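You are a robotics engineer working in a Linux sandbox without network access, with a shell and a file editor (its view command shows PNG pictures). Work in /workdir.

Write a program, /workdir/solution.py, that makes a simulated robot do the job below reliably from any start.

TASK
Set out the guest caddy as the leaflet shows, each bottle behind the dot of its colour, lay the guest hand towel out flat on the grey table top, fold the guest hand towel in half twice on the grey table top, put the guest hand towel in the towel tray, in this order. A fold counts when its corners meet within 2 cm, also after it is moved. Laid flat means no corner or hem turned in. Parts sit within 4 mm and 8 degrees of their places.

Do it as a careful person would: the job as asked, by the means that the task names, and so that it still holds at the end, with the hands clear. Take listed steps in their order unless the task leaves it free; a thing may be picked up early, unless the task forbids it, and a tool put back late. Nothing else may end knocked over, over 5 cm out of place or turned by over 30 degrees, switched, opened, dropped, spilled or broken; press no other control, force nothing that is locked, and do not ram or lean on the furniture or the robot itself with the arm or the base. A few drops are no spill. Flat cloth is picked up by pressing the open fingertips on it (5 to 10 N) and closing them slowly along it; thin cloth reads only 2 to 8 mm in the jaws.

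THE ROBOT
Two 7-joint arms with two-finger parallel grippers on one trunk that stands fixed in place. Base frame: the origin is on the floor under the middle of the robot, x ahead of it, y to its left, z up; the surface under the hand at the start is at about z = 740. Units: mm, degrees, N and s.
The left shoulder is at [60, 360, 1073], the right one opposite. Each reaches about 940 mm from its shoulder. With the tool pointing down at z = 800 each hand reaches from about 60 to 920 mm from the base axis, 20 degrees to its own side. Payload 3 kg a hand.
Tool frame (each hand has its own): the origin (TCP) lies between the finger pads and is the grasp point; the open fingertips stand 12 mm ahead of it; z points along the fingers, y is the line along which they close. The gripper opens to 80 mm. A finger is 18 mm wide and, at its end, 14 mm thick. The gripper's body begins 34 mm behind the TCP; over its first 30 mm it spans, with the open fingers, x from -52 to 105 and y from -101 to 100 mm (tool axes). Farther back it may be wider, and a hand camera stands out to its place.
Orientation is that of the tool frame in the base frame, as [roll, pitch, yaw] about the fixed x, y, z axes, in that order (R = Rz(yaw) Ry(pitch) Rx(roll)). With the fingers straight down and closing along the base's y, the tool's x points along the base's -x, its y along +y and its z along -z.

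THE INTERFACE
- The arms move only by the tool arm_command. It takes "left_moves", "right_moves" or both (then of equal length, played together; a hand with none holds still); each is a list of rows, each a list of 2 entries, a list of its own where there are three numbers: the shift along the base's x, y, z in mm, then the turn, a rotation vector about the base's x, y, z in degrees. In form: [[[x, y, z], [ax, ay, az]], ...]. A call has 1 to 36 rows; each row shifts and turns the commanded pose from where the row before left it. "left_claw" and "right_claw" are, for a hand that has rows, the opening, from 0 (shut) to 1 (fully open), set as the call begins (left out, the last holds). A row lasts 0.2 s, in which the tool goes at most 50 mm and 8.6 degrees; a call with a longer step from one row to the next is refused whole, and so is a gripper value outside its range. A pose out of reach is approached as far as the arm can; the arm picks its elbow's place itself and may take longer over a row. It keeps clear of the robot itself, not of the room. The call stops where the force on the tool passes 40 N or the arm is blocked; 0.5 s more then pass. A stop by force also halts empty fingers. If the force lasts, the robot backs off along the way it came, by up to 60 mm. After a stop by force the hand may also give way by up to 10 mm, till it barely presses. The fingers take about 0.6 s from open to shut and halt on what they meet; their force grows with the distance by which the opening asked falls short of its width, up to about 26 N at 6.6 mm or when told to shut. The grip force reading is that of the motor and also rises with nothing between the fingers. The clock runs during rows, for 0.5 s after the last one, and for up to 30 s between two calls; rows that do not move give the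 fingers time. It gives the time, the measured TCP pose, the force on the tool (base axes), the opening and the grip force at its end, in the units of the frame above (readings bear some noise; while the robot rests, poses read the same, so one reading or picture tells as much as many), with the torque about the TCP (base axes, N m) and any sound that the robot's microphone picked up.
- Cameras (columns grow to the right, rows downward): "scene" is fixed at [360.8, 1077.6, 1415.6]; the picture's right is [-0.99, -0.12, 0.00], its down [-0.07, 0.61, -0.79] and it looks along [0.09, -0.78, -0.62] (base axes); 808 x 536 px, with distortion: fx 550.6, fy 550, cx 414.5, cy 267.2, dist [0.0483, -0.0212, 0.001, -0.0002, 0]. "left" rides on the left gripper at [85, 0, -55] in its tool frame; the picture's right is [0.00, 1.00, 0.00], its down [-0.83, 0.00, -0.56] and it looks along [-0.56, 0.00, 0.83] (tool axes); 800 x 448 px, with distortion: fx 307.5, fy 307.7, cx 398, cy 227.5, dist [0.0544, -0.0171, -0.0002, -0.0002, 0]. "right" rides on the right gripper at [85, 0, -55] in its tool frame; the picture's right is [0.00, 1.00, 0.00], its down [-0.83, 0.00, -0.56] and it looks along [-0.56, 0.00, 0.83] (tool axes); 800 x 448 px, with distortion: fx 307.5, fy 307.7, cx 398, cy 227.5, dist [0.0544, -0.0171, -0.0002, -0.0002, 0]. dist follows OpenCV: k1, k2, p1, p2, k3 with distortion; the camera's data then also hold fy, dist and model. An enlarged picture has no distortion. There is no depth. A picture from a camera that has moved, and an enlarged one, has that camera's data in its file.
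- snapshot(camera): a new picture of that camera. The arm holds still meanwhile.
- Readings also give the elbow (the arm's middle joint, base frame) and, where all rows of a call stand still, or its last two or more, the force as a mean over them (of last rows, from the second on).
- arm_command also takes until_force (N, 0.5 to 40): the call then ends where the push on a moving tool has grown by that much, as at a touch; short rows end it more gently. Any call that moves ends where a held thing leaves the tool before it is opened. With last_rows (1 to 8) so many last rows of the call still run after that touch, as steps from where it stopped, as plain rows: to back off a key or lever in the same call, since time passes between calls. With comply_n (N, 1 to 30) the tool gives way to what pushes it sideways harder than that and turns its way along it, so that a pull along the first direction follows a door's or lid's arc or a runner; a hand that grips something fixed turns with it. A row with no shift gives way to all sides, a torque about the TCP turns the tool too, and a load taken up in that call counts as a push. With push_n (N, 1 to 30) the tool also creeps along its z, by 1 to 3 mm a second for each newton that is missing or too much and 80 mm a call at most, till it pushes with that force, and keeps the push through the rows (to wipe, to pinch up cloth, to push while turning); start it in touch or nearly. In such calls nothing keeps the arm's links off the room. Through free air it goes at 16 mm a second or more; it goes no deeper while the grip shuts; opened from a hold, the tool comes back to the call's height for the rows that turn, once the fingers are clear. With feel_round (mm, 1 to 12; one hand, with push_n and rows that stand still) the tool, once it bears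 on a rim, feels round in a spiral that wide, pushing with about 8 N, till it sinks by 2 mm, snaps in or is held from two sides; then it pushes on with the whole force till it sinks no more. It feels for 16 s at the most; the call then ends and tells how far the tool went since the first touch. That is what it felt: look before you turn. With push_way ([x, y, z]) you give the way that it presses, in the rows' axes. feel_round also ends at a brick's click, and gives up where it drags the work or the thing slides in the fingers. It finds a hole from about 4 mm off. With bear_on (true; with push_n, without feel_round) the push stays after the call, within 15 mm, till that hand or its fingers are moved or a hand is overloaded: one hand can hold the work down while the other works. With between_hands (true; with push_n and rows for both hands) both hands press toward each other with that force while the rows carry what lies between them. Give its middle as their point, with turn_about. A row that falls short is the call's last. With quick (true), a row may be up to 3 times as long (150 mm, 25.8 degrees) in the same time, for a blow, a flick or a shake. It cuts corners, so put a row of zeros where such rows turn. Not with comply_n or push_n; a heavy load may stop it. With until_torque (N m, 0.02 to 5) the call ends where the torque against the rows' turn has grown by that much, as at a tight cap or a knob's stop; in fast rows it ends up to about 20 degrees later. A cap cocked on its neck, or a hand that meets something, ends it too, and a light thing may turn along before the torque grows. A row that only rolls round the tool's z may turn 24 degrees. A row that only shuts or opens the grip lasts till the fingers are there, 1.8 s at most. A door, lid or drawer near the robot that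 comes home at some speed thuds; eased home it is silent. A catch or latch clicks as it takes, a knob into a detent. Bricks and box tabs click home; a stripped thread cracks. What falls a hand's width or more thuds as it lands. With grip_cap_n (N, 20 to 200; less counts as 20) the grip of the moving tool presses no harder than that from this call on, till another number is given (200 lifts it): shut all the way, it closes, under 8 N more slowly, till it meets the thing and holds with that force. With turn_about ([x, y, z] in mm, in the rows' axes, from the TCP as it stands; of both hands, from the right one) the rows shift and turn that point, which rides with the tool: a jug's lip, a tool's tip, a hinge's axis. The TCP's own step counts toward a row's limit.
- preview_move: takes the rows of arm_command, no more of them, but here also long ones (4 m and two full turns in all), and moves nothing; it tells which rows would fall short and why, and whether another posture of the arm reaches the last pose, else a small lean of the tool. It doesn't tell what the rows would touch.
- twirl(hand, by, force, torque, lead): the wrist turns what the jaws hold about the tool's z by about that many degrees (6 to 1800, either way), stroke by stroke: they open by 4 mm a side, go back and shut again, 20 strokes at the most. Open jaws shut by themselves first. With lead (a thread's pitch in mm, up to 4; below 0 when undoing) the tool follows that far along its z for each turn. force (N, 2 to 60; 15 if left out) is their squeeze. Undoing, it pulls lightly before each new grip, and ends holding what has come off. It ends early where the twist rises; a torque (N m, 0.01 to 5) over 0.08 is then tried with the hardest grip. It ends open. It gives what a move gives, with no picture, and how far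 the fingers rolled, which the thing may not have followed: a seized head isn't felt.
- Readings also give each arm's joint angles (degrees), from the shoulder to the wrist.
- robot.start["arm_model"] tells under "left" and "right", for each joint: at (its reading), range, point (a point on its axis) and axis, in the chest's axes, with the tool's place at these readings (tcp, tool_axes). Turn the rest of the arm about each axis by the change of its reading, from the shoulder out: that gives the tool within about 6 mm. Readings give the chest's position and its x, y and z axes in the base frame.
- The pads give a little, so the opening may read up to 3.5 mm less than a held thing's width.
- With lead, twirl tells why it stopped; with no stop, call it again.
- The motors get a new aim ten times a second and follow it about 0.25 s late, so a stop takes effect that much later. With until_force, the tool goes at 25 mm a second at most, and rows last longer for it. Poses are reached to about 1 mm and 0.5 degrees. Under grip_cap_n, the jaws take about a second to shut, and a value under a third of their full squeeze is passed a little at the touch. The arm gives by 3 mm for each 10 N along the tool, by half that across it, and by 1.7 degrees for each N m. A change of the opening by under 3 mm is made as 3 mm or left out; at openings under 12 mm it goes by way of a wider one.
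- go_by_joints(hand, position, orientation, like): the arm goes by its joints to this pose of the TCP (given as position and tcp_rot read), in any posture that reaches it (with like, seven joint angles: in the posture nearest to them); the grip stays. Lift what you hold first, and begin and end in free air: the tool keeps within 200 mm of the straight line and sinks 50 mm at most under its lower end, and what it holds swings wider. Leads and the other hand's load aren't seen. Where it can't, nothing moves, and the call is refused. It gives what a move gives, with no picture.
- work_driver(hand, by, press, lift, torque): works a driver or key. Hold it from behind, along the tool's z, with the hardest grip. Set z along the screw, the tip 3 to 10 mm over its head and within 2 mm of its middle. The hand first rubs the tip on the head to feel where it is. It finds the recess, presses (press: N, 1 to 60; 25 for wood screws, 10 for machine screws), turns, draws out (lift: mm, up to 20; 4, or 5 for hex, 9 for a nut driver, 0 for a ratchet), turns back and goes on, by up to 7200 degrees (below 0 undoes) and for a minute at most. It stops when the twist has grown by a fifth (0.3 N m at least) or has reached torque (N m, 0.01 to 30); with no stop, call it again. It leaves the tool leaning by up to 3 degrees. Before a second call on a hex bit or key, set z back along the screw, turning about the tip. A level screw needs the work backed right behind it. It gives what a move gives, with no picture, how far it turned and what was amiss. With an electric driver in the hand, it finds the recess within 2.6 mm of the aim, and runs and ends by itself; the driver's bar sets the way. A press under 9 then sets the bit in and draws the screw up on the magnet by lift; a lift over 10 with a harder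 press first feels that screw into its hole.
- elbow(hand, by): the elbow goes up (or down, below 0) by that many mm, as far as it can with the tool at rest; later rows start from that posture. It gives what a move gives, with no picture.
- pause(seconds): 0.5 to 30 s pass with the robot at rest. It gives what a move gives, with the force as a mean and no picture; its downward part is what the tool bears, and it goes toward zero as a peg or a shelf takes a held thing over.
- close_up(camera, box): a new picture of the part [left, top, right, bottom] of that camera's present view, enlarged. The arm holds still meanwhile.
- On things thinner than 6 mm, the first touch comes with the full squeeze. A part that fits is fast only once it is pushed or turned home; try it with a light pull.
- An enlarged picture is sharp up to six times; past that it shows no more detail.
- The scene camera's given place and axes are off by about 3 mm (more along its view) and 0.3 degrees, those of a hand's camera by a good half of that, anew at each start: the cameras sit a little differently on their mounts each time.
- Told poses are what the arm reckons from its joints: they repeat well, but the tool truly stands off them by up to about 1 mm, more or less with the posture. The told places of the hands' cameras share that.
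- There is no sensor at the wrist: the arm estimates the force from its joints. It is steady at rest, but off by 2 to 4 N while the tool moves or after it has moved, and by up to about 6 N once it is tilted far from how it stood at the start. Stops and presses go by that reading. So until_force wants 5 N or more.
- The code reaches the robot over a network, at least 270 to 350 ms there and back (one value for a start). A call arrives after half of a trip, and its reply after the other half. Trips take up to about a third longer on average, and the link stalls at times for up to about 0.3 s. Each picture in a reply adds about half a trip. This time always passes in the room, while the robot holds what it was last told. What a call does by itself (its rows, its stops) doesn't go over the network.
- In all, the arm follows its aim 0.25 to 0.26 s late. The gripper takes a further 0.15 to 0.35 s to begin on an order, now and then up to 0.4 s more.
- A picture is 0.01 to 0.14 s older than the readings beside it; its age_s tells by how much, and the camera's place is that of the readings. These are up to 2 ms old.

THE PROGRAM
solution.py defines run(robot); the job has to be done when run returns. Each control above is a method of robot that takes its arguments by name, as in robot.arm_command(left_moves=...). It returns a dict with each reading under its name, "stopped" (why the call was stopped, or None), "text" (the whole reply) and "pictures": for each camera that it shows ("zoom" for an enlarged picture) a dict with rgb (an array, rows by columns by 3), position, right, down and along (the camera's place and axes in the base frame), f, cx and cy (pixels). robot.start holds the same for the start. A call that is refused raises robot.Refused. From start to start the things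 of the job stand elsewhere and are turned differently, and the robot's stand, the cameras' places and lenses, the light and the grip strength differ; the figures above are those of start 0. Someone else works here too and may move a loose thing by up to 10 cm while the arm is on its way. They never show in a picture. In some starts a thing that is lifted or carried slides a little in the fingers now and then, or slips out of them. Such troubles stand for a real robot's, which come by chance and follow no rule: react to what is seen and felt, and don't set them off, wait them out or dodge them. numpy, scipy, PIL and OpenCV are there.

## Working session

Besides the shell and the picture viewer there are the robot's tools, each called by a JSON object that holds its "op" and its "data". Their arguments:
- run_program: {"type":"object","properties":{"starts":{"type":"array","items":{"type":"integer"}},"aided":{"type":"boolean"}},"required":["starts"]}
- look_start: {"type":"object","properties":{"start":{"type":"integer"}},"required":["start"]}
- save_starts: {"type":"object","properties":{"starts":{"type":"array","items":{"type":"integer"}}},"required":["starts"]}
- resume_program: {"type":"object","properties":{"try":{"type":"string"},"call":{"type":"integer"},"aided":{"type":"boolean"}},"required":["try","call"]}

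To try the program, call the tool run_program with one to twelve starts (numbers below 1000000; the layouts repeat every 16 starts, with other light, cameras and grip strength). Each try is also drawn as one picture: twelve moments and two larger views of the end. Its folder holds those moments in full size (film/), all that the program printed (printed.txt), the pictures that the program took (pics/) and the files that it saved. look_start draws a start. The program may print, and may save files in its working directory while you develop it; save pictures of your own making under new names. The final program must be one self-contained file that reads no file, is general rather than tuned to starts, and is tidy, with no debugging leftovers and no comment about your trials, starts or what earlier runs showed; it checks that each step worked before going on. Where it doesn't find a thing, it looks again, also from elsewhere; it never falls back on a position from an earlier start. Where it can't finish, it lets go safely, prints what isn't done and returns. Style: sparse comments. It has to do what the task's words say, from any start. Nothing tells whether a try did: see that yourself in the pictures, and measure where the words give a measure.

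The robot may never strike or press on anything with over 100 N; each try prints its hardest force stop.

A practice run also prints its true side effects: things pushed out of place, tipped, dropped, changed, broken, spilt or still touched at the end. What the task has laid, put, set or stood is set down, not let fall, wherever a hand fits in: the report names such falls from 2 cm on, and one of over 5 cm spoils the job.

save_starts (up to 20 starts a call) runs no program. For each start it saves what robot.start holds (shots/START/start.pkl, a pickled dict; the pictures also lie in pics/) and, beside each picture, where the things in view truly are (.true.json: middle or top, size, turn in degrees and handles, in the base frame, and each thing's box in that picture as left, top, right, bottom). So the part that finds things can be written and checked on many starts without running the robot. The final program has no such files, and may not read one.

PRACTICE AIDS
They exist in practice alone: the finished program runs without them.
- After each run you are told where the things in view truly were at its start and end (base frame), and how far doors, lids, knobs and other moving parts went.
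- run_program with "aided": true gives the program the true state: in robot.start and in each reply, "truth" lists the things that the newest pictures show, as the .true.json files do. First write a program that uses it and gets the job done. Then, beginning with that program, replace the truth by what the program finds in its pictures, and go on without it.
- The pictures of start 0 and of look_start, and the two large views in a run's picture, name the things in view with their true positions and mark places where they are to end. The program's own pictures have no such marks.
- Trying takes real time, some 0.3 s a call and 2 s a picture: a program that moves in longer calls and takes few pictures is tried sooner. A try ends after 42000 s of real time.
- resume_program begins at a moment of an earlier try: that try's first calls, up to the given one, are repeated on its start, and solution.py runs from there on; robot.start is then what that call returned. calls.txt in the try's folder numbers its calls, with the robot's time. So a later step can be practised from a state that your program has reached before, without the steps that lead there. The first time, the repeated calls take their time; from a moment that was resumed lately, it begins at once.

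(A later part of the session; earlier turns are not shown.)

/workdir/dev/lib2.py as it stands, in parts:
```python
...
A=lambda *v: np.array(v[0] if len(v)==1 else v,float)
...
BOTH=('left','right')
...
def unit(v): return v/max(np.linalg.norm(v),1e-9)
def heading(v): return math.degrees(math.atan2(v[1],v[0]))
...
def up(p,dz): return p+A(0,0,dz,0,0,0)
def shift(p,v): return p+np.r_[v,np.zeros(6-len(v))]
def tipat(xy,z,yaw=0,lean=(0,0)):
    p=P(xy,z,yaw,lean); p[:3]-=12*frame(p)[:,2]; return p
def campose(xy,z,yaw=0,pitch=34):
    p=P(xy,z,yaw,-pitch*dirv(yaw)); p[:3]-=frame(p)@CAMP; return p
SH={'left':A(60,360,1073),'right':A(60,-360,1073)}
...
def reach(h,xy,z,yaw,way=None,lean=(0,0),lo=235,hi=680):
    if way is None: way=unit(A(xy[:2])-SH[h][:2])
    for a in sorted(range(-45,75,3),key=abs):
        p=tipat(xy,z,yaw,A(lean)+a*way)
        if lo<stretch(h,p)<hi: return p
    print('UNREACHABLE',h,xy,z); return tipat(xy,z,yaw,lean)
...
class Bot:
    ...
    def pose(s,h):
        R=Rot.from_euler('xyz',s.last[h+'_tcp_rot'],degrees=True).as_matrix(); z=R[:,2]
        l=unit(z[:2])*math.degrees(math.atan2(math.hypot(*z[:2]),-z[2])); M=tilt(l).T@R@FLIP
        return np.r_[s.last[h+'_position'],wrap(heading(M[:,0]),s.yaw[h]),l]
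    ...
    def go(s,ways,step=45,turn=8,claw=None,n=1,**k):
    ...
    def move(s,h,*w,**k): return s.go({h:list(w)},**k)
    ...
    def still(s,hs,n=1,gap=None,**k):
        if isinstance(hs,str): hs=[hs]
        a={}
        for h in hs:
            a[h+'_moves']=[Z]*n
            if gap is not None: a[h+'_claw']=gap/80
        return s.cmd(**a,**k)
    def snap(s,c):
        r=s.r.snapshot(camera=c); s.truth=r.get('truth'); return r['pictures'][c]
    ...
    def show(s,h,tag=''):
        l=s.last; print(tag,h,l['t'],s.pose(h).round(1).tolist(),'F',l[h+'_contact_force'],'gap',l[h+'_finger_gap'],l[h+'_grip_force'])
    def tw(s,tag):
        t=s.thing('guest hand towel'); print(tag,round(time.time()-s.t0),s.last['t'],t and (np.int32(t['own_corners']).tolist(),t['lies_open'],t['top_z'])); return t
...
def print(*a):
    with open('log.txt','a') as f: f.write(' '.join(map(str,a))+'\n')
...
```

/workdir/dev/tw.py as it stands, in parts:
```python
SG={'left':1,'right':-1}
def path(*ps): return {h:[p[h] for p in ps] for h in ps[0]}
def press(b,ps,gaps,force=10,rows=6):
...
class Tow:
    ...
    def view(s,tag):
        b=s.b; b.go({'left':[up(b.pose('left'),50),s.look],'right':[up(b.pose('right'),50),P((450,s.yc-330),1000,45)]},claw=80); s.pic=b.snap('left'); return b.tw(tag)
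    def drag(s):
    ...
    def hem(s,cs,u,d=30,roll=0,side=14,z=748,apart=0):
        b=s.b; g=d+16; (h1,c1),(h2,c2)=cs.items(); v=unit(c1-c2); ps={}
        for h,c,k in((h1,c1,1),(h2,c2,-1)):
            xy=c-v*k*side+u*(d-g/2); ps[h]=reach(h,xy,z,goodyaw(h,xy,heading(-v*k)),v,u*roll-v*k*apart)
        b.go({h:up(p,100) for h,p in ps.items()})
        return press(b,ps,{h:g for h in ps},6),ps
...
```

```bash
cd /workdir; cat runs/012_start13/log.txt | tr -d "'"; for s in 9 41 11 27 43 22 38; do d=runs/012_start$s; echo == $d; grep -E "laid|far |ERR|FOLD2|TRAY|size|STOP|NOTE|UNRE|PRESS|down2" $d/log.txt | tail -n +2 | sed "s/'left'//; s/'right'//; s/stopped in //; s/; the comm.*//; s/(the read.*//; /laid/s/\[\[.*\]\],//; s/, \[[-0-9., ]*\])/)/g; s/out of reach, approached as far as the arm can//" | cut -c1-150; done
```

```text
far left apart 0
330 [meet13/28, oth181, oth64, meet113, meet12/41, meet14]
390 [meet14, meet208/15, meet92/123, meet12/31, meet14, meet27/14]
450 [meet14, meet14, meet12/13, meet14, meet27/14, meet27/14]
510 [meet27/14, meet27/14, meet27/14, meet25/23, meet27/14, meet50/25]
far left apart 12
330 [str37/11, ok, ok, ok, ok, ok]
390 [str104, ok, ok, ok, ok, ok]
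450 [str197, str73, ok, ok, ok, ok]
510 [str76, str187, str72, ok, ok, str39]
far left apart 22
330 [str80/41, ok, ok, ok, ok, ok]
390 [str163, str43, ok, ok, ok, ok]
450 [str46, str144, str35, ok, ok, ok]
510 [str143, str57, str166, str52, ok, str20]
far right apart 0
330 [meet34, meet148/146, oth61, oth170, meet177, meet177]
390 [meet22/14, meet34, oth86, meet54/53, meet13, meet13]
450 [meet23/14, meet13/25, oth126, meet14/27, meet20/25, meet25/47]
510 [meet14/27, meet14/27, meet14/27, meet14/27, meet14/63, meet22/66]
far right apart 12
330 [ok, ok, ok, ok, str11/30, str23/106]
390 [ok, ok, ok, ok, str94, str174]
450 [ok, ok, ok, str70, str176, str51]
510 [ok, ok, str68, str173, str71, str130]
far right apart 22
330 [ok, ok, ok, ok, str40/70, meet6/148]
390 [ok, ok, ok, str43, str145, str30]
450 [ok, ok, str32, str133, str42, str101]
510 [ok, str47, str154, str57, str138, str197]
== runs/012_start9
  PRESS 35.0 [(755.2), (753.2)] [(755.3), (752.3)] -> [4.7, 2.9] [23.4, 22.9]
laid 347 56.7 ( 0.94, 765.0)
  PRESS 67.9 [(755.6), (756.0)] [(755.5), (756.0)] -> [5.5, 4.2] [21.7, 22.8]
far pred [624.   -4.3]
far [671.5   3.5] -1.368580806953127
ERR1 left [22.2 -9.5] right [ 3.9 -3.1]
FOLD2 28 13
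  PRESS 106.2 [(761.5), (761.3)] [(757.0), (759.3)] -> [2.9, 4.7] [21.6, 19.1]
  NOTE 113.0 left hand  row 9 (row 9: the arm is stretched; short by 6.0 mm and 0.0 degrees)
down2 686 113.0 ([[685, -125, 743], [548, 32, 747], [681, -93, 798], [692, -117, 765]], 0.27, 802.0)
ERR2 [[27.0, -45.0], [-110.0, 112.0], [41.0, -31.0], [42.0, -37.0]]
size 230.77456523935513 185.21913715345835
TRAY 52 10
  PRESS 135.9 [(765.4)] [(765.6)] -> [14.3] [16.2]
ERR3 [[34.0, 20.0], [-110.0, 59.0], [34.0, -29.0], [42.0, -51.0]]
== runs/012_start41
  PRESS 36.5 [(755.0), (753.8)] [(754.7), (752.6)] -> [4.3, 4.3] [19.5, 21.4]
laid 349 60.1 ( 0.97, 758.0)
  PRESS 72.1 [(756.3), (756.2)] [(755.5), (756.2)] -> [4.2, 2.9] [21.7, 22.3]
far pred [623.6 -13.9]
far [684.5  -8.5] -0.9710219310791666
ERR1 left [ 14.3 -16.8] right [-7.   2.1]
FOLD2 38 5
  PRESS 106.5 [(756.6), (762.1)] [(758.7), (759.0)] -> [10.2, 14.5] [21.2, 21.7]
  NOTE 113.0 left hand  row 9 (row 9: the arm is stretched; short by 19.0 mm and 0.0 degrees)
down2 669 113.0 ([[695, -109, 743], [641, -108, 781], [659, -124, 800], [689, -113, 753]], 0.23, 820.0)
ERR2 [[24.0, 35.0], [-28.0, -33.0], [-14.0, -33.0], [18.0, 31.0]]
size 227.17172573396203 184.60416523445537
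TRAY 52 10
  PRESS 136.3 [(766.3)] [(762.9)] -> [10.7] [19.8]
ERR3 [[8.0, 53.0], [-11.0, -42.0], [2.0, -49.0], [1.0, 38.0]]
== runs/012_start11
  PRESS 35.0 [(755.9), (767.7)] [(755.9), (768.2)] -> [3.1, 0.0] [22.7, 7.9]
  PRESS 53.8 [(755.8), (755.0)] [(755.7), (755.3)] -> [2.8, 3.8] [22.5, 20.6]
laid 414 76.0 ( 1.0, 748.0)
  PRESS 87.7 [(756.3), (755.8)] [(755.8), (756.7)] -> [3.1, 3.5] [18.4, 22.6]
far pred [626.1 -28.1]
far [689.5 -32. ] -2.1427201644785767
ERR1 left [-1. -1.] right [ 4.8 -4.2]
FOLD2 38 5
  PRESS 123.0 [(761.1), (760.1)] [(760.3), (758.0)] -> [11.9, 3.1] [20.0, 21.8]
  NOTE 130.7 left hand  row 7 (row 7: the arm is stretched; short by 17.0 mm and 0.0 degrees)
down2 806 130.7 ([[706, -148, 743], [668, -115, 810], [666, -113, 816], [710, -139, 749]], 0.25, 835.0)
  NOTE 137.0 left hand  row 1 (row 1: joint 4 at its end (1 is at the shoulder); short by 10.0 mm and 0.0 degrees)
  NOTE 139.5 left hand  row 8 (row 8: joint 4 at its end (1 is at the shoulder); short by 4.0 mm and 4.0 degrees)
ERR2 [[16.0, 18.0], [-15.0, -10.0], [-22.0, -36.0], [20.0, 28.0]]
size 245.62559685272743 178.19545932498082
TRAY 36 10
  NOTE 141.0 left hand  row 1 (row 1: joint 4 at its end (1 is at the shoulder); short by 6.0 mm and 5.0 degrees)
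  NOTE 142.6 left hand  row 1 (row 1: joint 4 at its end (1 is at the shoulder); short by 7.0 mm and 5.0 degrees)
  NOTE 144.5 left hand  row 3 (row 3: joint 4 at its end (1 is at the shoulder); short by 0.0 mm and 0.0 degrees)
  NOTE 148.2 left hand  row 3 (row 3: joint 4 at its end (1 is at the shoulder); short by 0.0 mm and 0.0 degrees)
  PRESS 148.2 [(978.3)] [(975.6)] -> [0.0] [0.1]
  NOTE 149.2 left hand  row 1 (row 1: joint 4 at its end (1 is at the shoulder); short by 7.0 mm and 7.0 degrees)
  NOTE 151.4 left hand  row 1 (row 1: joint 4 at its end (1 is at the shoulder); short by 16.0 mm and 6.0 degrees)
  NOTE 153.9 left hand  row 1 (row 1: joint 4 at its end (1 is at the shoulder); short by 17.0 mm and 6.0 degrees)
  NOTE 158.1 left hand  row 3 (row 3: the arm is stretched; short by 22.0 mm and 0.0 degrees)
ERR3 [[16.0, 18.0], [-15.0, -10.0], [-22.0, -36.0], [20.0, 28.0]]
== runs/012_start27
  PRESS 35.4 [(756.6), (768.2)] [(756.3), (768.4)] -> [2.9, 0.0] [23.5, 6.2]
  STOP 49.9 row 4 (right hand): the force on the tool passed its limit at 65 N 
  PRESS 58.4 [(761.2), (768.2)] [(756.0), (768.2)] -> [0.0, 0.0] [0.0, 0.1]
  PRESS 77.5 [(756.5), (756.0)] [(756.2), (758.2)] -> [2.9, 4.0] [23.5, 23.2]
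laid 528 99.9 ( 1.0, 751.0)
  PRESS 111.6 [(755.7), (755.2)] [(755.8), (755.5)] -> [3.2, 5.0] [23.8, 18.2]
far pred [624.6 -38.9]
far [686.5 -51.5] -2.5232662335029423
ERR1 left [ 1.1 -2. ] right [-0.2 -5. ]
FOLD2 38 13
  PRESS 146.3 [(763.9), (762.9)] [(763.7), (758.5)] -> [4.7, 5.8] [19.0, 19.4]
  NOTE 153.2 left hand  row 6 (row 6: the arm is stretched; short by 8.0 mm and 0.0 degrees)
down2 915 153.2 ([[695, -192, 743], [590, 18, 743], [660, -126, 815], [698, -180, 760]], 0.31, 832.0)
  NOTE 159.4 left hand  row 4 (row 4: the arm is stretched; short by 9.0 mm and 0.0 degrees)
ERR2 [[30.0, -58.0], [-74.0, 157.0], [10.0, -53.0], [33.0, -46.0]]
size 211.23134162934156 216.3466020126516
TRAY 36 10
  PRESS 177.7 [(767.6)] [(756.7)] -> [0.0] [18.8]
ERR3 [[30.0, -58.0], [-74.0, 158.0], [10.0, -53.0], [34.0, -46.0]]
== runs/012_start43
  STOP 30.7 row 4 (right hand): the force on the tool passed its limit at 45 N 
  PRESS 39.2 [(758.7), (767.8)] [(756.1), (768.2)] -> [0.0, 0.0] [0.0, 0.0]
  PRESS 57.8 [(755.3), (755.3)] [(755.7), (755.5)] -> [4.2, 4.0] [24.3, 24.5]
laid 475 79.5 ( 0.97, 752.0)
  PRESS 91.6 [(755.9), (755.4)] [(755.7), (755.8)] -> [4.2, 3.0] [23.7, 23.6]
far pred [623.1 -19.7]
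far [680.  -28.5] -2.7356016991131584
ERR1 left [ 18.5 -10.1] right [7.2 3.7]
FOLD2 38 13
  PRESS 124.5 [(761.6), (763.9)] [(758.5), (763.7)] -> [5.1, 2.9] [21.4, 24.0]
  NOTE 130.7 left hand  row 7 (row 7: the arm is stretched; short by 18.0 mm and 1.0 degrees)
down2 828 130.7 ([[674, -172, 743], [576, 37, 743], [668, -117, 812], [681, -176, 748]], 0.31, 824.0)
ERR2 [[21.0, -57.0], [-79.0, 154.0], [32.0, -35.0], [27.0, -62.0]]
size 218.93900118523436 211.9955167132287
TRAY 36 20
  PRESS 155.3 [(766.3)] [(757.7)] -> [0.6] [0.0]
ERR3 [[21.0, -57.0], [-80.0, 153.0], [32.0, -35.0], [27.0, -62.0]]
== runs/012_start22
  PRESS 37.7 [(755.6), (756.9)] [(755.2), (754.9)] -> [4.7, 4.4] [21.7, 18.4]
laid 349 62.5 ( 1.0, 751.0)
  PRESS 74.6 [(756.4), (756.5)] [(756.1), (756.3)] -> [4.4, 4.4] [22.6, 23.3]
far pred [673.   15.2]
far [724.   13.5] -0.38844001148004903
ERR1 left [19.1 -8.9] right [10.  -5.1]
FOLD2 38 5
  STOP 102.2 row 4 (right hand): the force on the tool passed its limit at 46 N 
  PRESS 108.4 [(779.5), (792.8)] [(767.0), (784.2)] -> [0.0, 0.0] [28.0, 27.7]
  NOTE 114.8 left hand  row 3 (row 3: the arm is stretched; short by 6.0 mm and 0.0 degrees)
down2 611 114.8 ([[732, -134, 743], [727, 163, 743], [746, 154, 750], [743, -129, 761]], 0.5, 761.0)
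  NOTE 119.5 left hand  row 3 (row 3: the arm is stretched; short by 17.0 mm and 0.0 degrees)
ERR2 [[-5.0, -148.0], [-10.0, 150.0], [9.0, 140.0], [6.0, -142.0]]
size 219.34031910178567 307.1982720440985
TRAY 36 20
  PRESS 138.7 [(779.5)] [(762.7)] -> [0.0] [1.3]
ERR3 [[-5.0, -148.0], [-10.0, 150.0], [9.0, 140.0], [6.0, -142.0]]
== runs/012_start38
  PRESS 40.6 [(759.3), (754.8)] [(758.6), (752.2)] -> [2.6, 4.2] [20.2, 22.3]
laid 349 62.7 ( 0.99, 756.0)
  PRESS 76.3 [(756.3), (756.3)] [(756.2), (756.3)] -> [4.4, 4.4] [21.2, 21.2]
far pred [678.1   9.6]
far [726.    7.5] -2.3293915309038216
ERR1 left [14.3 -7.4] right [ 4.8 -4.2]
FOLD2 28 13
  STOP 105.2 row 4 (right hand): the force on the tool passed its limit at 63 N 
  PRESS 112.6 [(791.0), (798.9)] [(774.7), (792.6)] -> [0.0, 0.0] [32.9, 0.0]
  NOTE 118.5 left hand  row 3 (row 3: the arm is stretched; short by 19.0 mm and 1.0 degrees)
down2 605 118.5 ([[731, -141, 743], [744, 156, 743], [758, 148, 752], [736, -137, 762]], 0.51, 763.0)
  NOTE 124.1 left hand  row 3 (row 3: the arm is stretched; short by 25.0 mm and 0.0 degrees)
ERR2 [[-11.0, -148.0], [2.0, 150.0], [16.0, 142.0], [-6.0, -144.0]]
size 216.97310157685115 307.3125068899779
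TRAY 52 20
  PRESS 145.4 [(772.4)] [(771.9)] -> [0.0] [32.8]
ERR3 [[-11.0, -148.0], [2.0, 150.0], [16.0, 142.0], [-6.0, -144.0]]
```

```bash
cd /workdir; python - <<'EOF'
import glob,cv2,numpy as np,re,os
rows=[]
for s in (9,41,11,27,43):
    d=f'runs/012_start{s}'; fs=sorted(glob.glob(d+'/pics/*.png'))
    fs=fs[-12:]
    sel=[fs[0],fs[2],fs[3],fs[4],fs[7]]
    print(s,[os.path.basename(f) for f in fs])
    im=np.hstack([cv2.resize(cv2.imread(f)[:,100:700],(400,299)) for f in sel]); cv2.putText(im,str(s),(5,20),0,.7,(0,0,255),2); rows.append(im)
cv2.imwrite('dev/a.png',np.vstack(rows))
EOF
```

```text
9 ['039_left.png', '040_right.png', '048_left.png', '058_left.png', '059_right.png', '062_left.png', '063_right.png', '069_left.png', '077_left.png', '078_scene.png', '083_left.png', '087_left.png']
41 ['039_left.png', '040_right.png', '048_left.png', '058_left.png', '059_right.png', '062_left.png', '063_right.png', '070_left.png', '077_left.png', '078_scene.png', '083_left.png', '087_left.png']
11 ['049_left.png', '050_right.png', '057_left.png', '067_left.png', '068_right.png', '070_left.png', '071_right.png', '077_left.png', '085_left.png', '086_scene.png', '090_left.png', '095_left.png']
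27 ['059_left.png', '060_right.png', '067_left.png', '076_left.png', '077_right.png', '079_left.png', '080_right.png', '087_left.png', '094_left.png', '095_scene.png', '099_left.png', '104_left.png']
43 ['049_left.png', '050_right.png', '057_left.png', '066_left.png', '067_right.png', '069_left.png', '071_right.png', '077_left.png', '084_left.png', '085_scene.png', '089_left.png', '094_left.png']
```

View /workdir/dev/a.png

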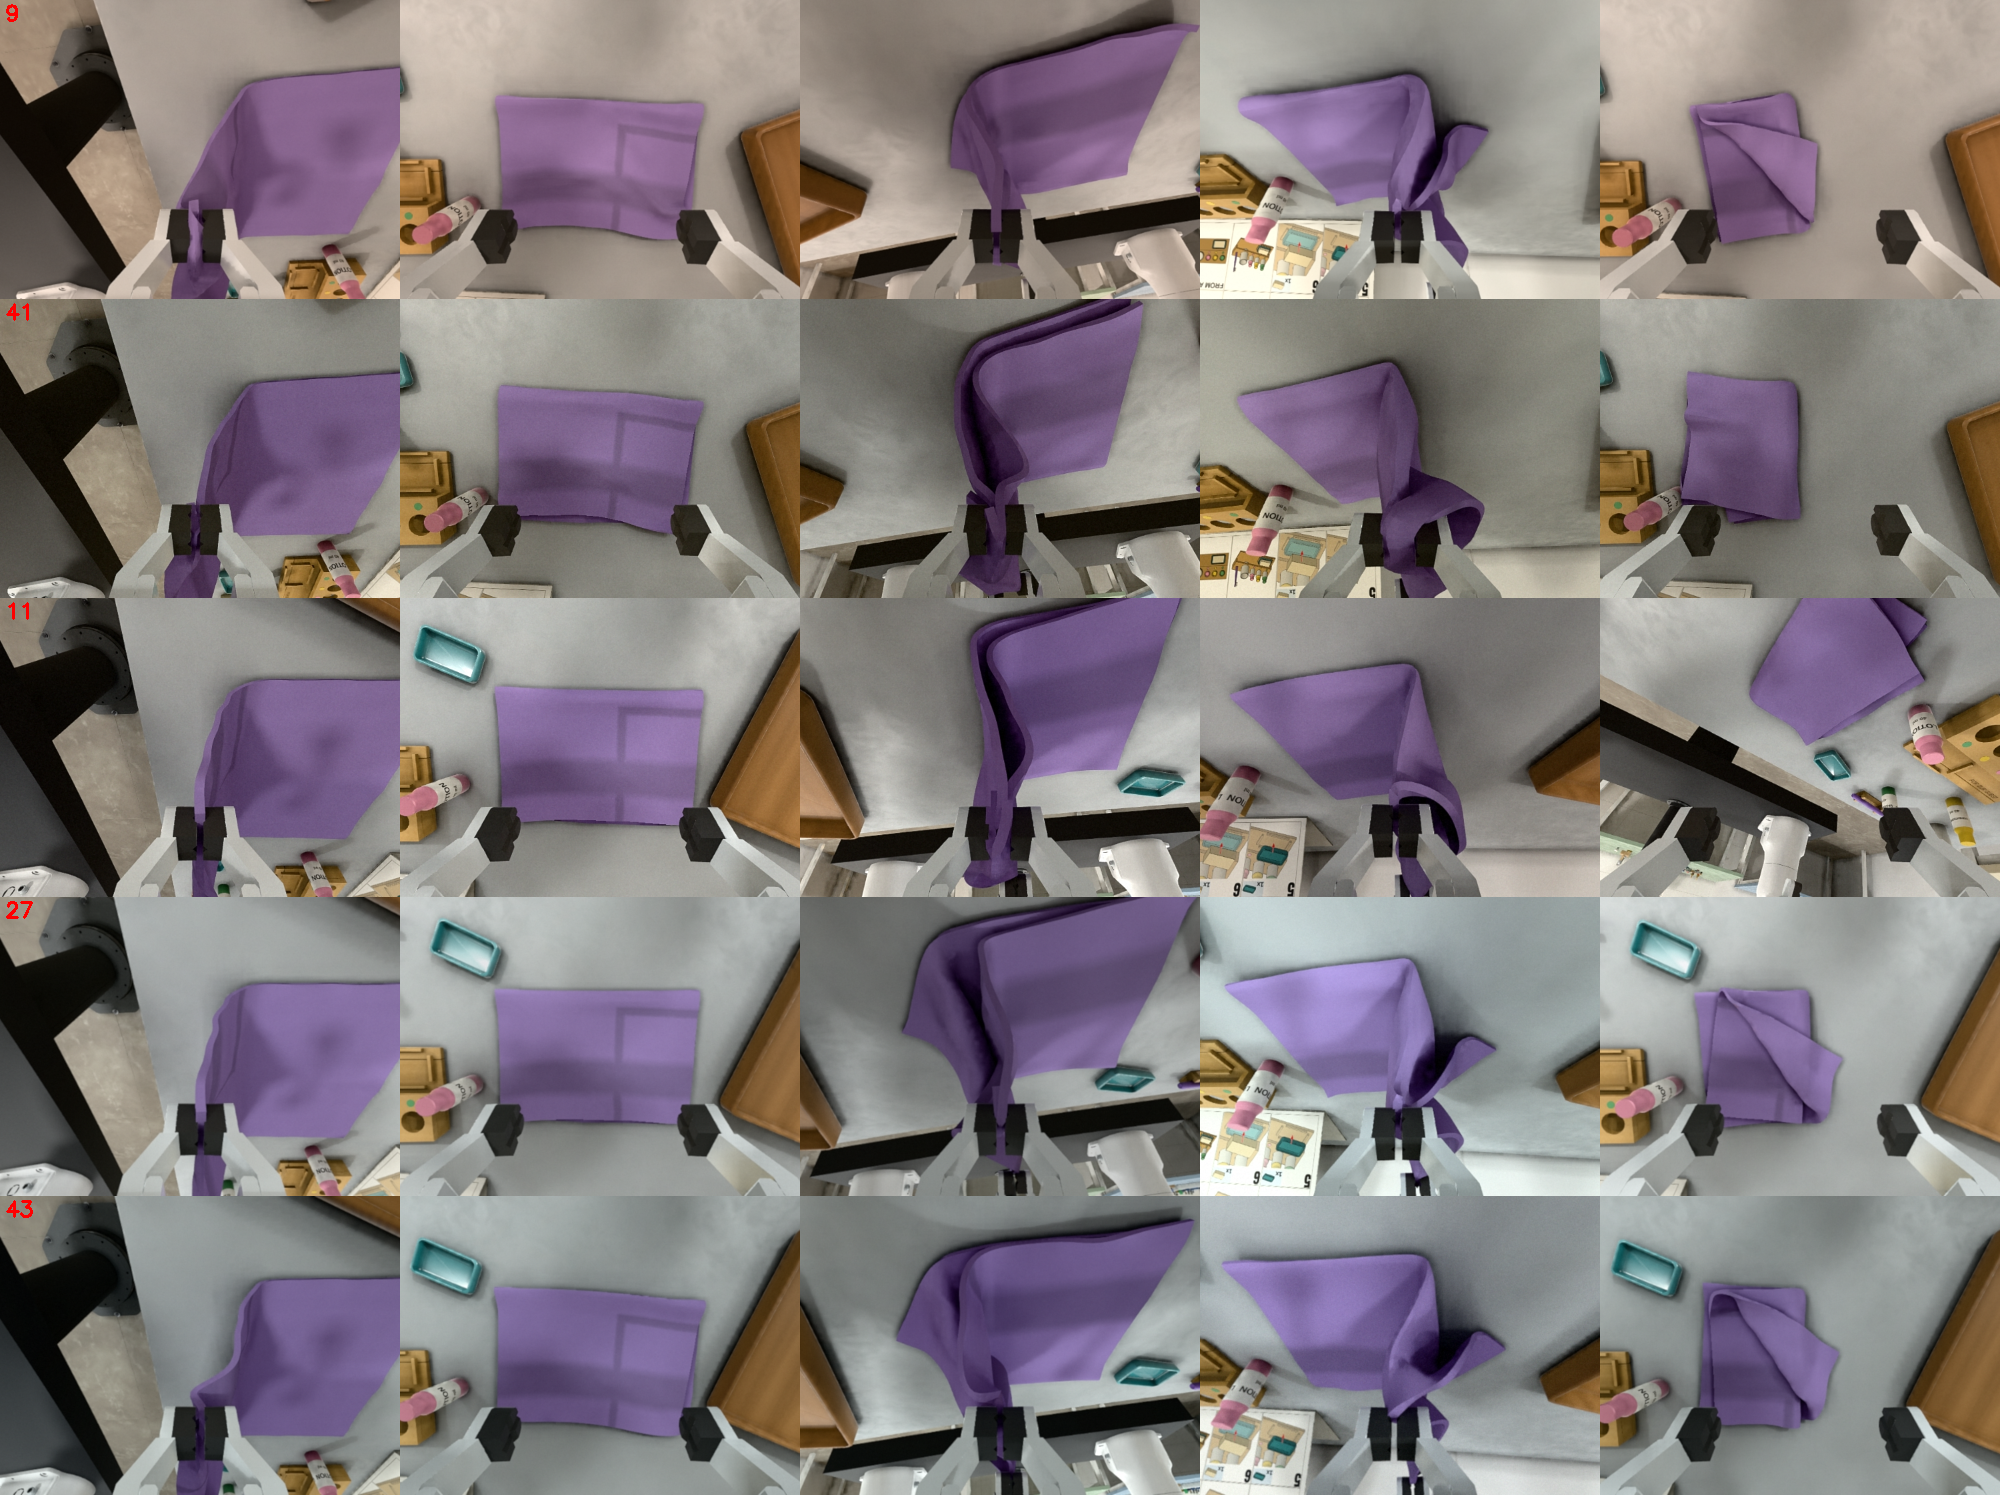

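```bash
cd /workdir; for s in 9 41 11 27 43 22 38; do d=runs/012_start$s; echo == $d; grep -E "^laid|^apex |^fold1|SHORT" $d/log.txt | cut -c1-130; done; grep -E "PRESS|laid" runs/012_start25/log.txt runs/012_start57/log.txt | cut -c1-220; python - <<'EOF'
import glob,cv2,numpy as np,re,os
rows=[]
for s in (9,41,43,22):
    d=f'/workdir/runs/012_start{s}'; fs=sorted(glob.glob(d+'/pics/*.png'))
    fs=fs[-13:]
    im=np.hstack([cv2.imread(fs[0])[30:420,200:600],cv2.imread(fs[1])[30:420,200:800],cv2.imread(fs[2])[30:420,0:600],cv2.imread(fs[3])[30:420,200:600]]); cv2.putText(im,str(s),(5,20),0,.7,(0,0,255),2); rows.append(im)
cv2.imwrite('/workdir/dev/a.png',cv2.resize(np.vstack(rows),None,fx=.8,fy=.8,interpolation=cv2.INTER_AREA))
EOF
```

```text
== runs/012_start9
laid 347 56.7 ([[758, -169, 743], [774, 127, 743], [387, 161, 760], [354, -120, 748]], 0.94, 765.0)
apex 437 71.8 ([[668, -143, 743], [675, 150, 743], [426, 165, 921], [393, -116, 913]], 0.67, 939.0)
fold1 538 89.4 ([[674, -143, 743], [676, 154, 743], [698, 144, 757], [678, -140, 765]], 0.5, 765.0)
  SHORT 113.0 24 {'left': (array([ 672.,  -91.,  799., -188.,  -15.,    0.]), array([ 672., -110.,  784., -188.,  -15.,    0.]), [
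== runs/012_start41
laid 349 60.1 ([[762, -175, 743], [777, 121, 743], [382, 160, 753], [356, -129, 744]], 0.97, 758.0)
apex 434 76.3 ([[682, -156, 743], [687, 139, 743], [421, 142, 915], [396, -131, 920]], 0.7, 930.0)
fold1 507 90.3 ([[686, -155, 743], [691, 139, 743], [705, 122, 765], [679, -157, 752]], 0.52, 765.0)
  SHORT 113.0 36 {'left': (array([ 646., -126.,  807., -190.,  -15.,    0.]), array([ 647., -153.,  784., -190.,  -15.,    0.]), [
== runs/012_start11
laid 414 76.0 ([[789, -182, 743], [803, 114, 743], [388, 123, 743], [378, -167, 748]], 1.0, 748.0)
apex 504 91.8 ([[684, -179, 743], [695, 115, 743], [416, 123, 925], [408, -159, 931]], 0.7, 931.0)
fold1 572 106.1 ([[689, -179, 743], [697, 116, 743], [696, 115, 749], [694, -175, 749]], 0.5, 754.0)
  SHORT 130.7 68 {'left': (array([ 657., -114.,  826., -187.,  -15.,    0.]), array([ 656., -167.,  784., -186.,  -15.,    0.]), [
  SHORT 137.0 98 {'left': (array([ 657.,  -83.,  940., -187.,  -15.,    0.]), array([ 655.,    7.,  976., -187.,  -15.,    0.]), [
  SHORT 139.5 146 {'left': (array([ 646.,  -71.,  986., -145.,  -18.,    0.]), array([590., -26., 972.,   0., -27.,  -0.]), [30.1,
  SHORT 141.0 129 {'left': (array([ 645.,  -72.,  985., -144.,  -18.,    0.]), array([597., -23., 876.,  -2.,  -0., -10.]), [30.3,
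  SHORT 142.6 219 {'left': (array([ 646.,  -72.,  984., -142.,  -18.,    0.]), array([597., -23., 776.,  -2.,  -0., -10.]), [30.0,
  SHORT 149.2 71 {'left': (array([ 646.,  -74.,  976., -142.,  -18.,    1.]), array([ 594., -123.,  976.,   -2.,   -0.,  -10.]), [
  SHORT 151.4 312 {'left': (array([ 646.,  -73.,  975., -141.,  -18.,    1.]), array([542., 221., 972., -23.,   0.,  -0.]), [29.4,
  SHORT 153.9 473 {'left': (array([ 646.,  -71.,  975., -140.,  -18.,    1.]), array([600., 357., 780., -23.,  -2.,  -5.]), [29.6,
  SHORT 158.1 46 {'left': (array([ 646.,  -71., 1030., -140.,  -18.,    1.]), array([ 646.,  -71., 1075., -140.,  -18.,    1.]), [
== runs/012_start27
  SHORT 49.9 9 {'left': (array([470.,  82., 768., -99.,  -0.,   0.]), array([471.,  83., 760., -99.,   0.,   0.]), [18.3, 27.6, 13
laid 528 99.9 ([[787, -194, 743], [802, 102, 743], [393, 119, 743], [381, -169, 743]], 1.0, 751.0)
apex 614 115.6 ([[680, -199, 743], [693, 96, 743], [416, 115, 928], [404, -169, 916]], 0.7, 929.0)
fold1 699 129.4 ([[690, -199, 743], [694, 97, 743], [695, 95, 750], [690, -194, 760]], 0.51, 760.0)
  SHORT 153.2 79 {'left': (array([ 649., -124.,  833., -186.,  -15.,   -1.]), array([ 649., -185.,  784., -186.,  -15.,    0.]), [
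  SHORT 159.4 9 {'left': (array([ 648., -124.,  924., -186.,  -15.,   -1.]), array([ 649., -125.,  932., -186.,  -15.,   -1.]), [3
== runs/012_start43
  SHORT 30.7 8 {'left': (array([459.,  68., 767., -94.,  -0.,   0.]), array([459.,  68., 760., -94.,   0.,   0.]), [19.8, 27.9, 13
laid 475 79.5 ([[785, -174, 743], [785, 121, 743], [385, 115, 750], [373, -172, 752]], 0.97, 752.0)
apex 565 95.3 ([[673, -175, 743], [687, 118, 743], [414, 122, 931], [402, -144, 932]], 0.7, 932.0)
  SHORT 100.0 10 {'left': (array([672., 101., 772., -93.,   0.,  -0.]), array([672., 101., 770., -93.,   0.,   0.]), [7.9, 46.7, 1
  SHORT 103.6 10 {'left': (array([672., 101., 870., -93.,   0.,  -0.]), array([672., 102., 870., -93.,   0.,  -0.]), [5.4, 35.8, 1
fold1 637 108.7 ([[681, -175, 743], [690, 118, 743], [708, 107, 745], [688, -179, 748]], 0.51, 760.0)
  SHORT 130.7 69 {'left': (array([ 658., -114.,  827., -186.,  -15.,   -0.]), array([ 656., -167.,  784., -187.,  -15.,    0.]), [
== runs/012_start22
laid 349 62.5 ([[830, -135, 743], [836, 161, 743], [430, 163, 751], [426, -126, 745]], 1.0, 751.0)
apex 452 79.0 ([[723, -134, 743], [725, 161, 743], [460, 158, 926], [455, -123, 914]], 0.69, 928.0)
fold1 524 92.0 ([[732, -134, 743], [727, 163, 743], [746, 154, 752], [742, -129, 761]], 0.5, 761.0)
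  SHORT 102.2 28 {'left': (array([ 738.,  136.,  789., -187.,  -13.,   -4.]), array([ 738.,  137.,  766., -187.,  -12.,   -4.]), [
  SHORT 114.8 131 {'left': (array([ 731.,    5.,  864., -186.,  -15.,   -1.]), array([ 734.,  -98.,  784., -187.,  -15.,   -0.]), 
  SHORT 119.5 42 {'left': (array([ 729.,    6.,  922., -187.,  -15.,   -2.]), array([ 731.,    5.,  964., -186.,  -15.,   -1.]), [
== runs/012_start38
laid 349 62.7 ([[839, -146, 743], [857, 151, 743], [448, 162, 743], [436, -126, 754]], 0.99, 756.0)
apex 466 80.4 ([[720, -140, 743], [732, 155, 743], [469, 161, 914], [457, -123, 913]], 0.68, 927.0)
fold1 536 93.7 ([[731, -141, 743], [744, 156, 743], [758, 148, 752], [736, -137, 762]], 0.51, 763.0)
  SHORT 105.2 33 {'left': (array([ 749.,  146.,  796., -187.,  -13.,  -11.]), array([ 749.,  145.,  765., -187.,  -12.,  -12.]), [
  SHORT 118.5 144 {'left': (array([ 739.,   17.,  868., -187.,  -15.,   -3.]), array([ 734.,  -99.,  784., -187.,  -15.,    1.]), 
  SHORT 124.1 51 {'left': (array([ 737.,   18.,  917., -187.,  -15.,   -3.]), array([ 739.,   17.,  968., -187.,  -15.,   -3.]), [
runs/012_start25/log.txt:  PRESS 11.0 [(759.0, [-0.1, -1.3, 1.1])] [(755.3, [0.2, -1.8, 6.1])] -> [2.9] [22.9]
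runs/012_start25/log.txt:  PRESS 36.6 [(756.9, [-0.7, -1.1, 3.0]), (752.0, [0.2, -1.6, 3.6])] [(755.3, [-1.4, 1.0, 6.4]), (752.0, [-0.9, -2.2, 6.9])] -> [4.0, 3.0] [22.4, 23.2]
runs/012_start25/log.txt:laid 343 59.4 ([[769, -138, 743], [775, 157, 743], [362, 162, 743], [373, -129, 754]], 0.99, 766.0)
runs/012_start25/log.txt:  PRESS 71.6 [(756.4, [-1.5, 0.9, 4.1]), (755.9, [-0.1, -1.9, 2.7])] [(756.8, [1.7, 0.2, 5.6]), (755.4, [0.3, -0.9, 5.4])] -> [0.0, 4.8] [25.8, 21.8]
runs/012_start57/log.txt:  PRESS 12.6 [(755.4, [-0.4, -1.4, 7.1])] [(756.1, [-0.3, -0.9, 6.1])] -> [2.9] [21.7]
runs/012_start57/log.txt:  PRESS 38.1 [(755.4, [0.8, 1.0, 5.7]), (753.5, [0.5, -1.6, 0.0])] [(755.8, [3.0, 1.1, 5.9]), (752.3, [-2.1, -1.0, 5.9])] -> [3.2, 4.3] [22.7, 19.0]
runs/012_start57/log.txt:laid 358 62.2 ([[773, -133, 743], [781, 163, 743], [369, 163, 743], [374, -130, 752]], 1.0, 753.0)
runs/012_start57/log.txt:  PRESS 77.0 [(756.7, [1.8, 2.4, 3.6]), (755.6, [-1.5, -2.4, 5.6])] [(757.0, [0.6, 1.3, 5.3]), (756.0, [-0.6, -0.3, 7.0])] -> [0.0, 4.6] [1.0, 18.6]
```

View /workdir/dev/a.png

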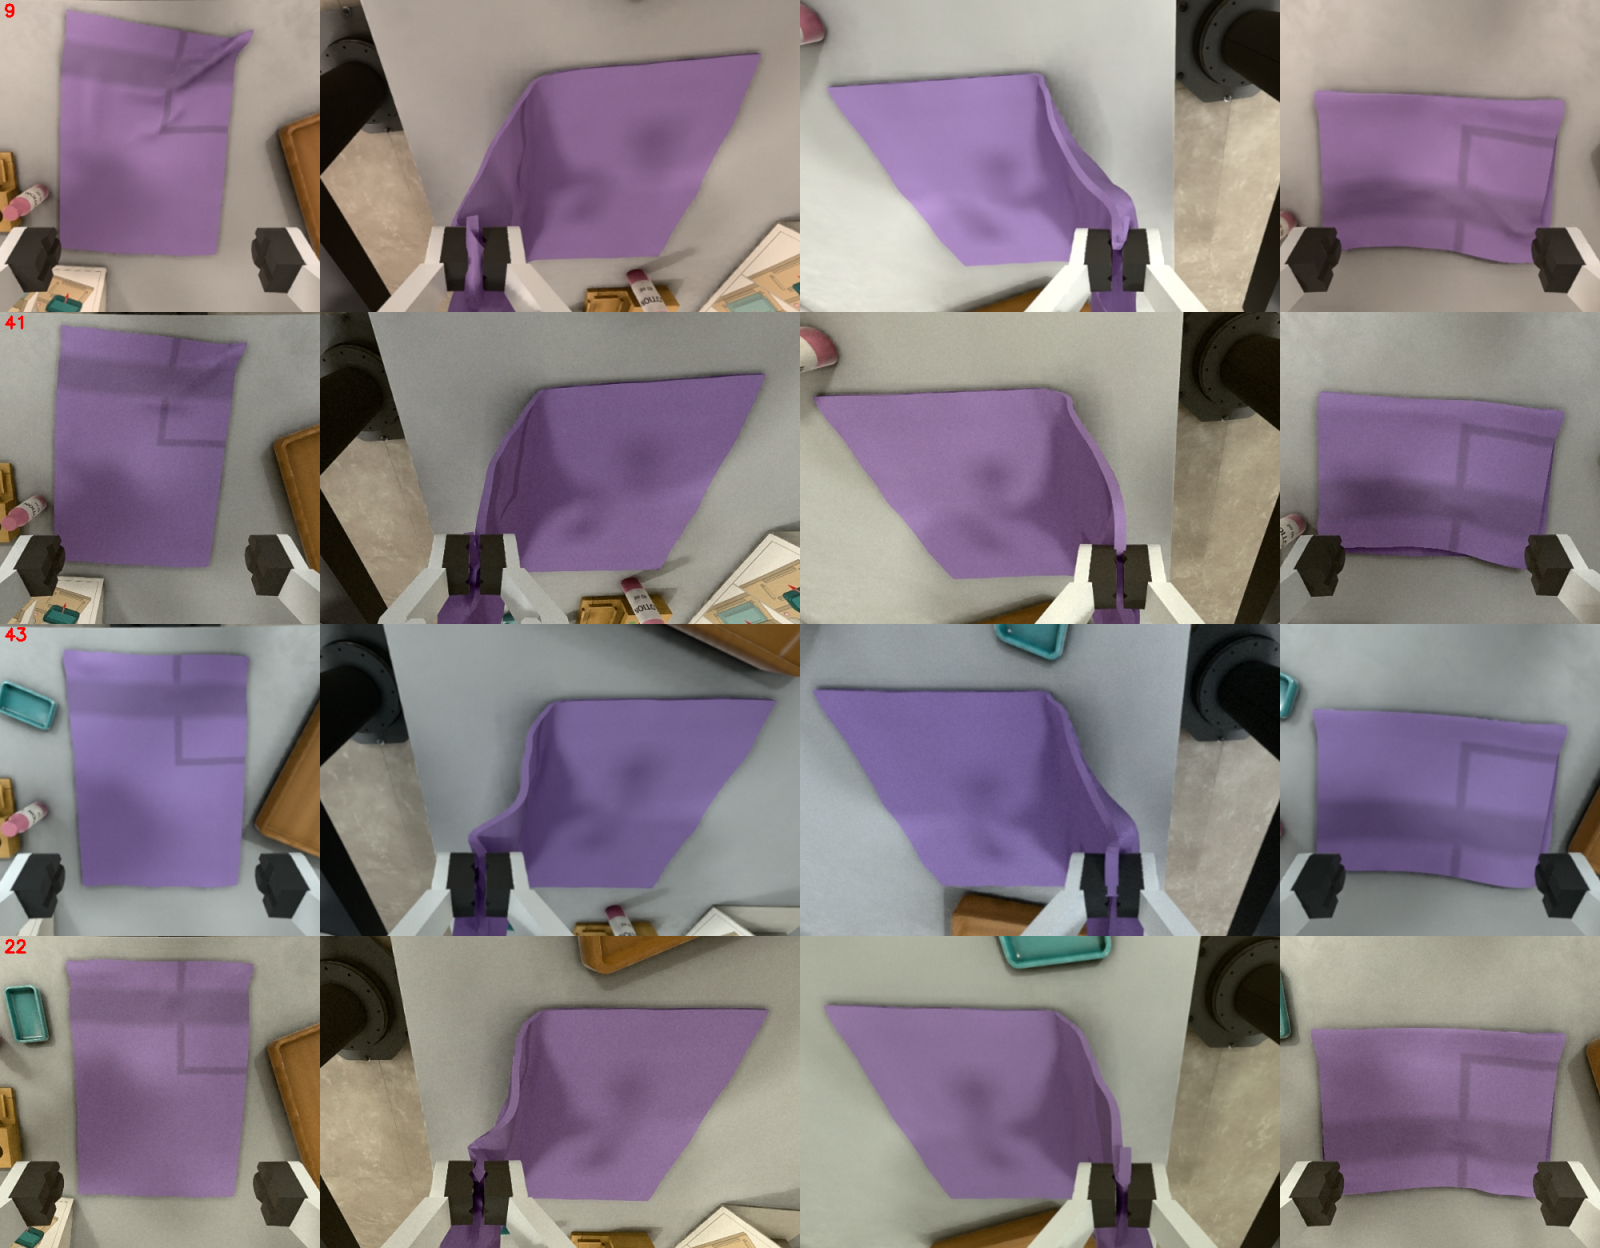

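```bash
cd /workdir; cat > dev/e9.py <<'EOF'
def lay_away(s,t):
    b,x0,yc=s.b,s.x0,s.yc
    C=A(t['own_corners'])[:,:2]; v=unit(C[2]-C[3]); u=A(v[1],-v[0])
    ok,ps=s.hem({'left':C[2],'right':C[3]},u)
    if not ok:
        b.still(BOTH,2,gap=50); return s.view('nopinch')
    def pair(x,z,w): return {h:reach(h,(x,yc+SG[h]*w),z,-SG[h]*90,A(1,0)) for h in BOTH}
    b.go({h:up(b.pose(h),60) for h in SH},step=30)
    xs=x0-35; w=132
    b.go(path(pair(x0+90,1000,122),pair(x0+70,1170,w),pair(xs,1170,w)),step=35); b.still(BOTH,4)
    b.go(path(pair(xs+45,1135,w),pair(xs+115,1085,w),pair(x0+220,920,w),pair(x0+350,785,w),pair(x0+385,750,w)),step=25)
    b.still(BOTH,3,gap=50)
    b.go({h:up(b.pose(h),100) for h in SH},step=25)
    return s.view('laid')
def fold1(s,t,xf):
    b=s.b; C=A(t['own_corners'])[:,:2]; v=unit(C[1]-C[0]); u=A(v[1],-v[0])
    d=random.choice([24,30]); side=random.choice([14,20])
    ok,ps=s.hem({'left':C[1],'right':C[0]},u,d,0,side)
    if not ok: return
    w=150-side
    def at(s_,z): return {h:reach(h,far+u*s_+v*w*SG[h],z,heading(u)-SG[h]*90,u) for h in BOTH}
    far=(C[2]+C[3])/2; back=np.clip(far[0]-xf,0,220)
    b.go(path(at(-385,790),at(-385-back*.25,770+back*1.1)),step=25)
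    far=far-u*back
    b.go(path(at(-230,905)),step=25); b.snap('left'); t=b.tw('apex'); C=A(t['own_corners'])[:,:2]
    print('far pred',far); far=(C[2]+C[3])/2; v=unit(C[2]-C[3]); u=A(v[1],-v[0]); print('far',far,heading(u))
    b.go(path(at(-150,870),at(-60,795),at(-(d-8),757)),step=25); b.show('left'); b.snap('left'); b.snap('right')
    b.still(BOTH,3,gap=50); b.show('left')
    b.go({h:up(b.pose(h),100) for h in SH},step=25)
    s.look=campose(far-u*150,1060,0,27)
    t=s.view('fold1'); C=A(t['own_corners'])[:,:2]
    print('ERR1',d,side,'left',A((C[1]-C[2])@u,(C[1]-C[2])@v),'right',A((C[0]-C[3])@u,-(C[0]-C[3])@v),'moved',((C[2]+C[3])/2-far)@u)
    return t
def run(robot):
    T=Tow(robot); b=T.b
    b.move('right',shift(b.pose('right'),(0,-180,0))); b.show('right','lag'); b.still('right'); b.show('right','lag'); b.still('right'); b.show('right','lag')
    t=T.drag()
    for k in range(2):
        t=lay_away(T,t); C=A(t['own_corners'])[:,:2]
        if C[2,0]>C[1,0]: break
    if t['lies_open']<.9: return
    t=fold1(T,t,T.x0+225)
    if not t: return
    for k in range(6):
        C=A(t['own_corners']); E=[np.linalg.norm((C[1]-C[2])[:2]),np.linalg.norm((C[0]-C[3])[:2])]; C=C[:,:2]
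        if min(E)>25: return
        v=unit(C[1]+C[2]-C[0]-C[3]); u=A(v[1],-v[0]); force=random.choice([6,12]); ps={}; gaps={}; V={}
        for h,i,j in(('left',1,2),('right',0,3)):
            d=random.choice([30,40,52]); m=random.choice([10,24]); roll=random.choice([0,3,7]); side=random.choice([14,24]); g=d+m
            e=u*max(C[i]@u,C[j]@u)+v*SG[h]*(min(SG[h]*C[i]@v,SG[h]*C[j]@v)-side)
            ps[h]=tipat(e-u*(d-g/2),754,heading(u)-90*SG[h],-u*roll-v*SG[h]*12); gaps[h]=g; V[h]=(d,m,roll,side,force,round((C[i]-C[j])@u),round(SG[h]*(C[i]-C[j])@v))
        if k==0: b.go({h:up(p,100) for h,p in ps.items()})
        press(b,ps,gaps,force)
        b.go({h:[up(p,25),shift(p,np.r_[-u*25,65])] for h,p in ps.items()},step=25)
        b.snap('left'); b.snap('right'); t=b.tw('lifted'); Zs=A(t['own_corners'])[:,2]
        for h,i,j in(('left',1,2),('right',0,3)): print('TWO',h,*V[h],'gap',b.last[h+'_finger_gap'],'z',Zs[i],Zs[j])
        b.go({h:[shift(p,np.r_[-u*10,25]),up(p,4)] for h,p in ps.items()},step=25); b.still(BOTH,3,gap=56)
        b.go({h:up(p,110) for h,p in ps.items()},step=35); b.snap('left'); t=b.tw('back')
EOF
cat dev/lib2.py dev/tw.py dev/e9.py > solution.py; python -c "import solution"
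```

```text
(no output)
```

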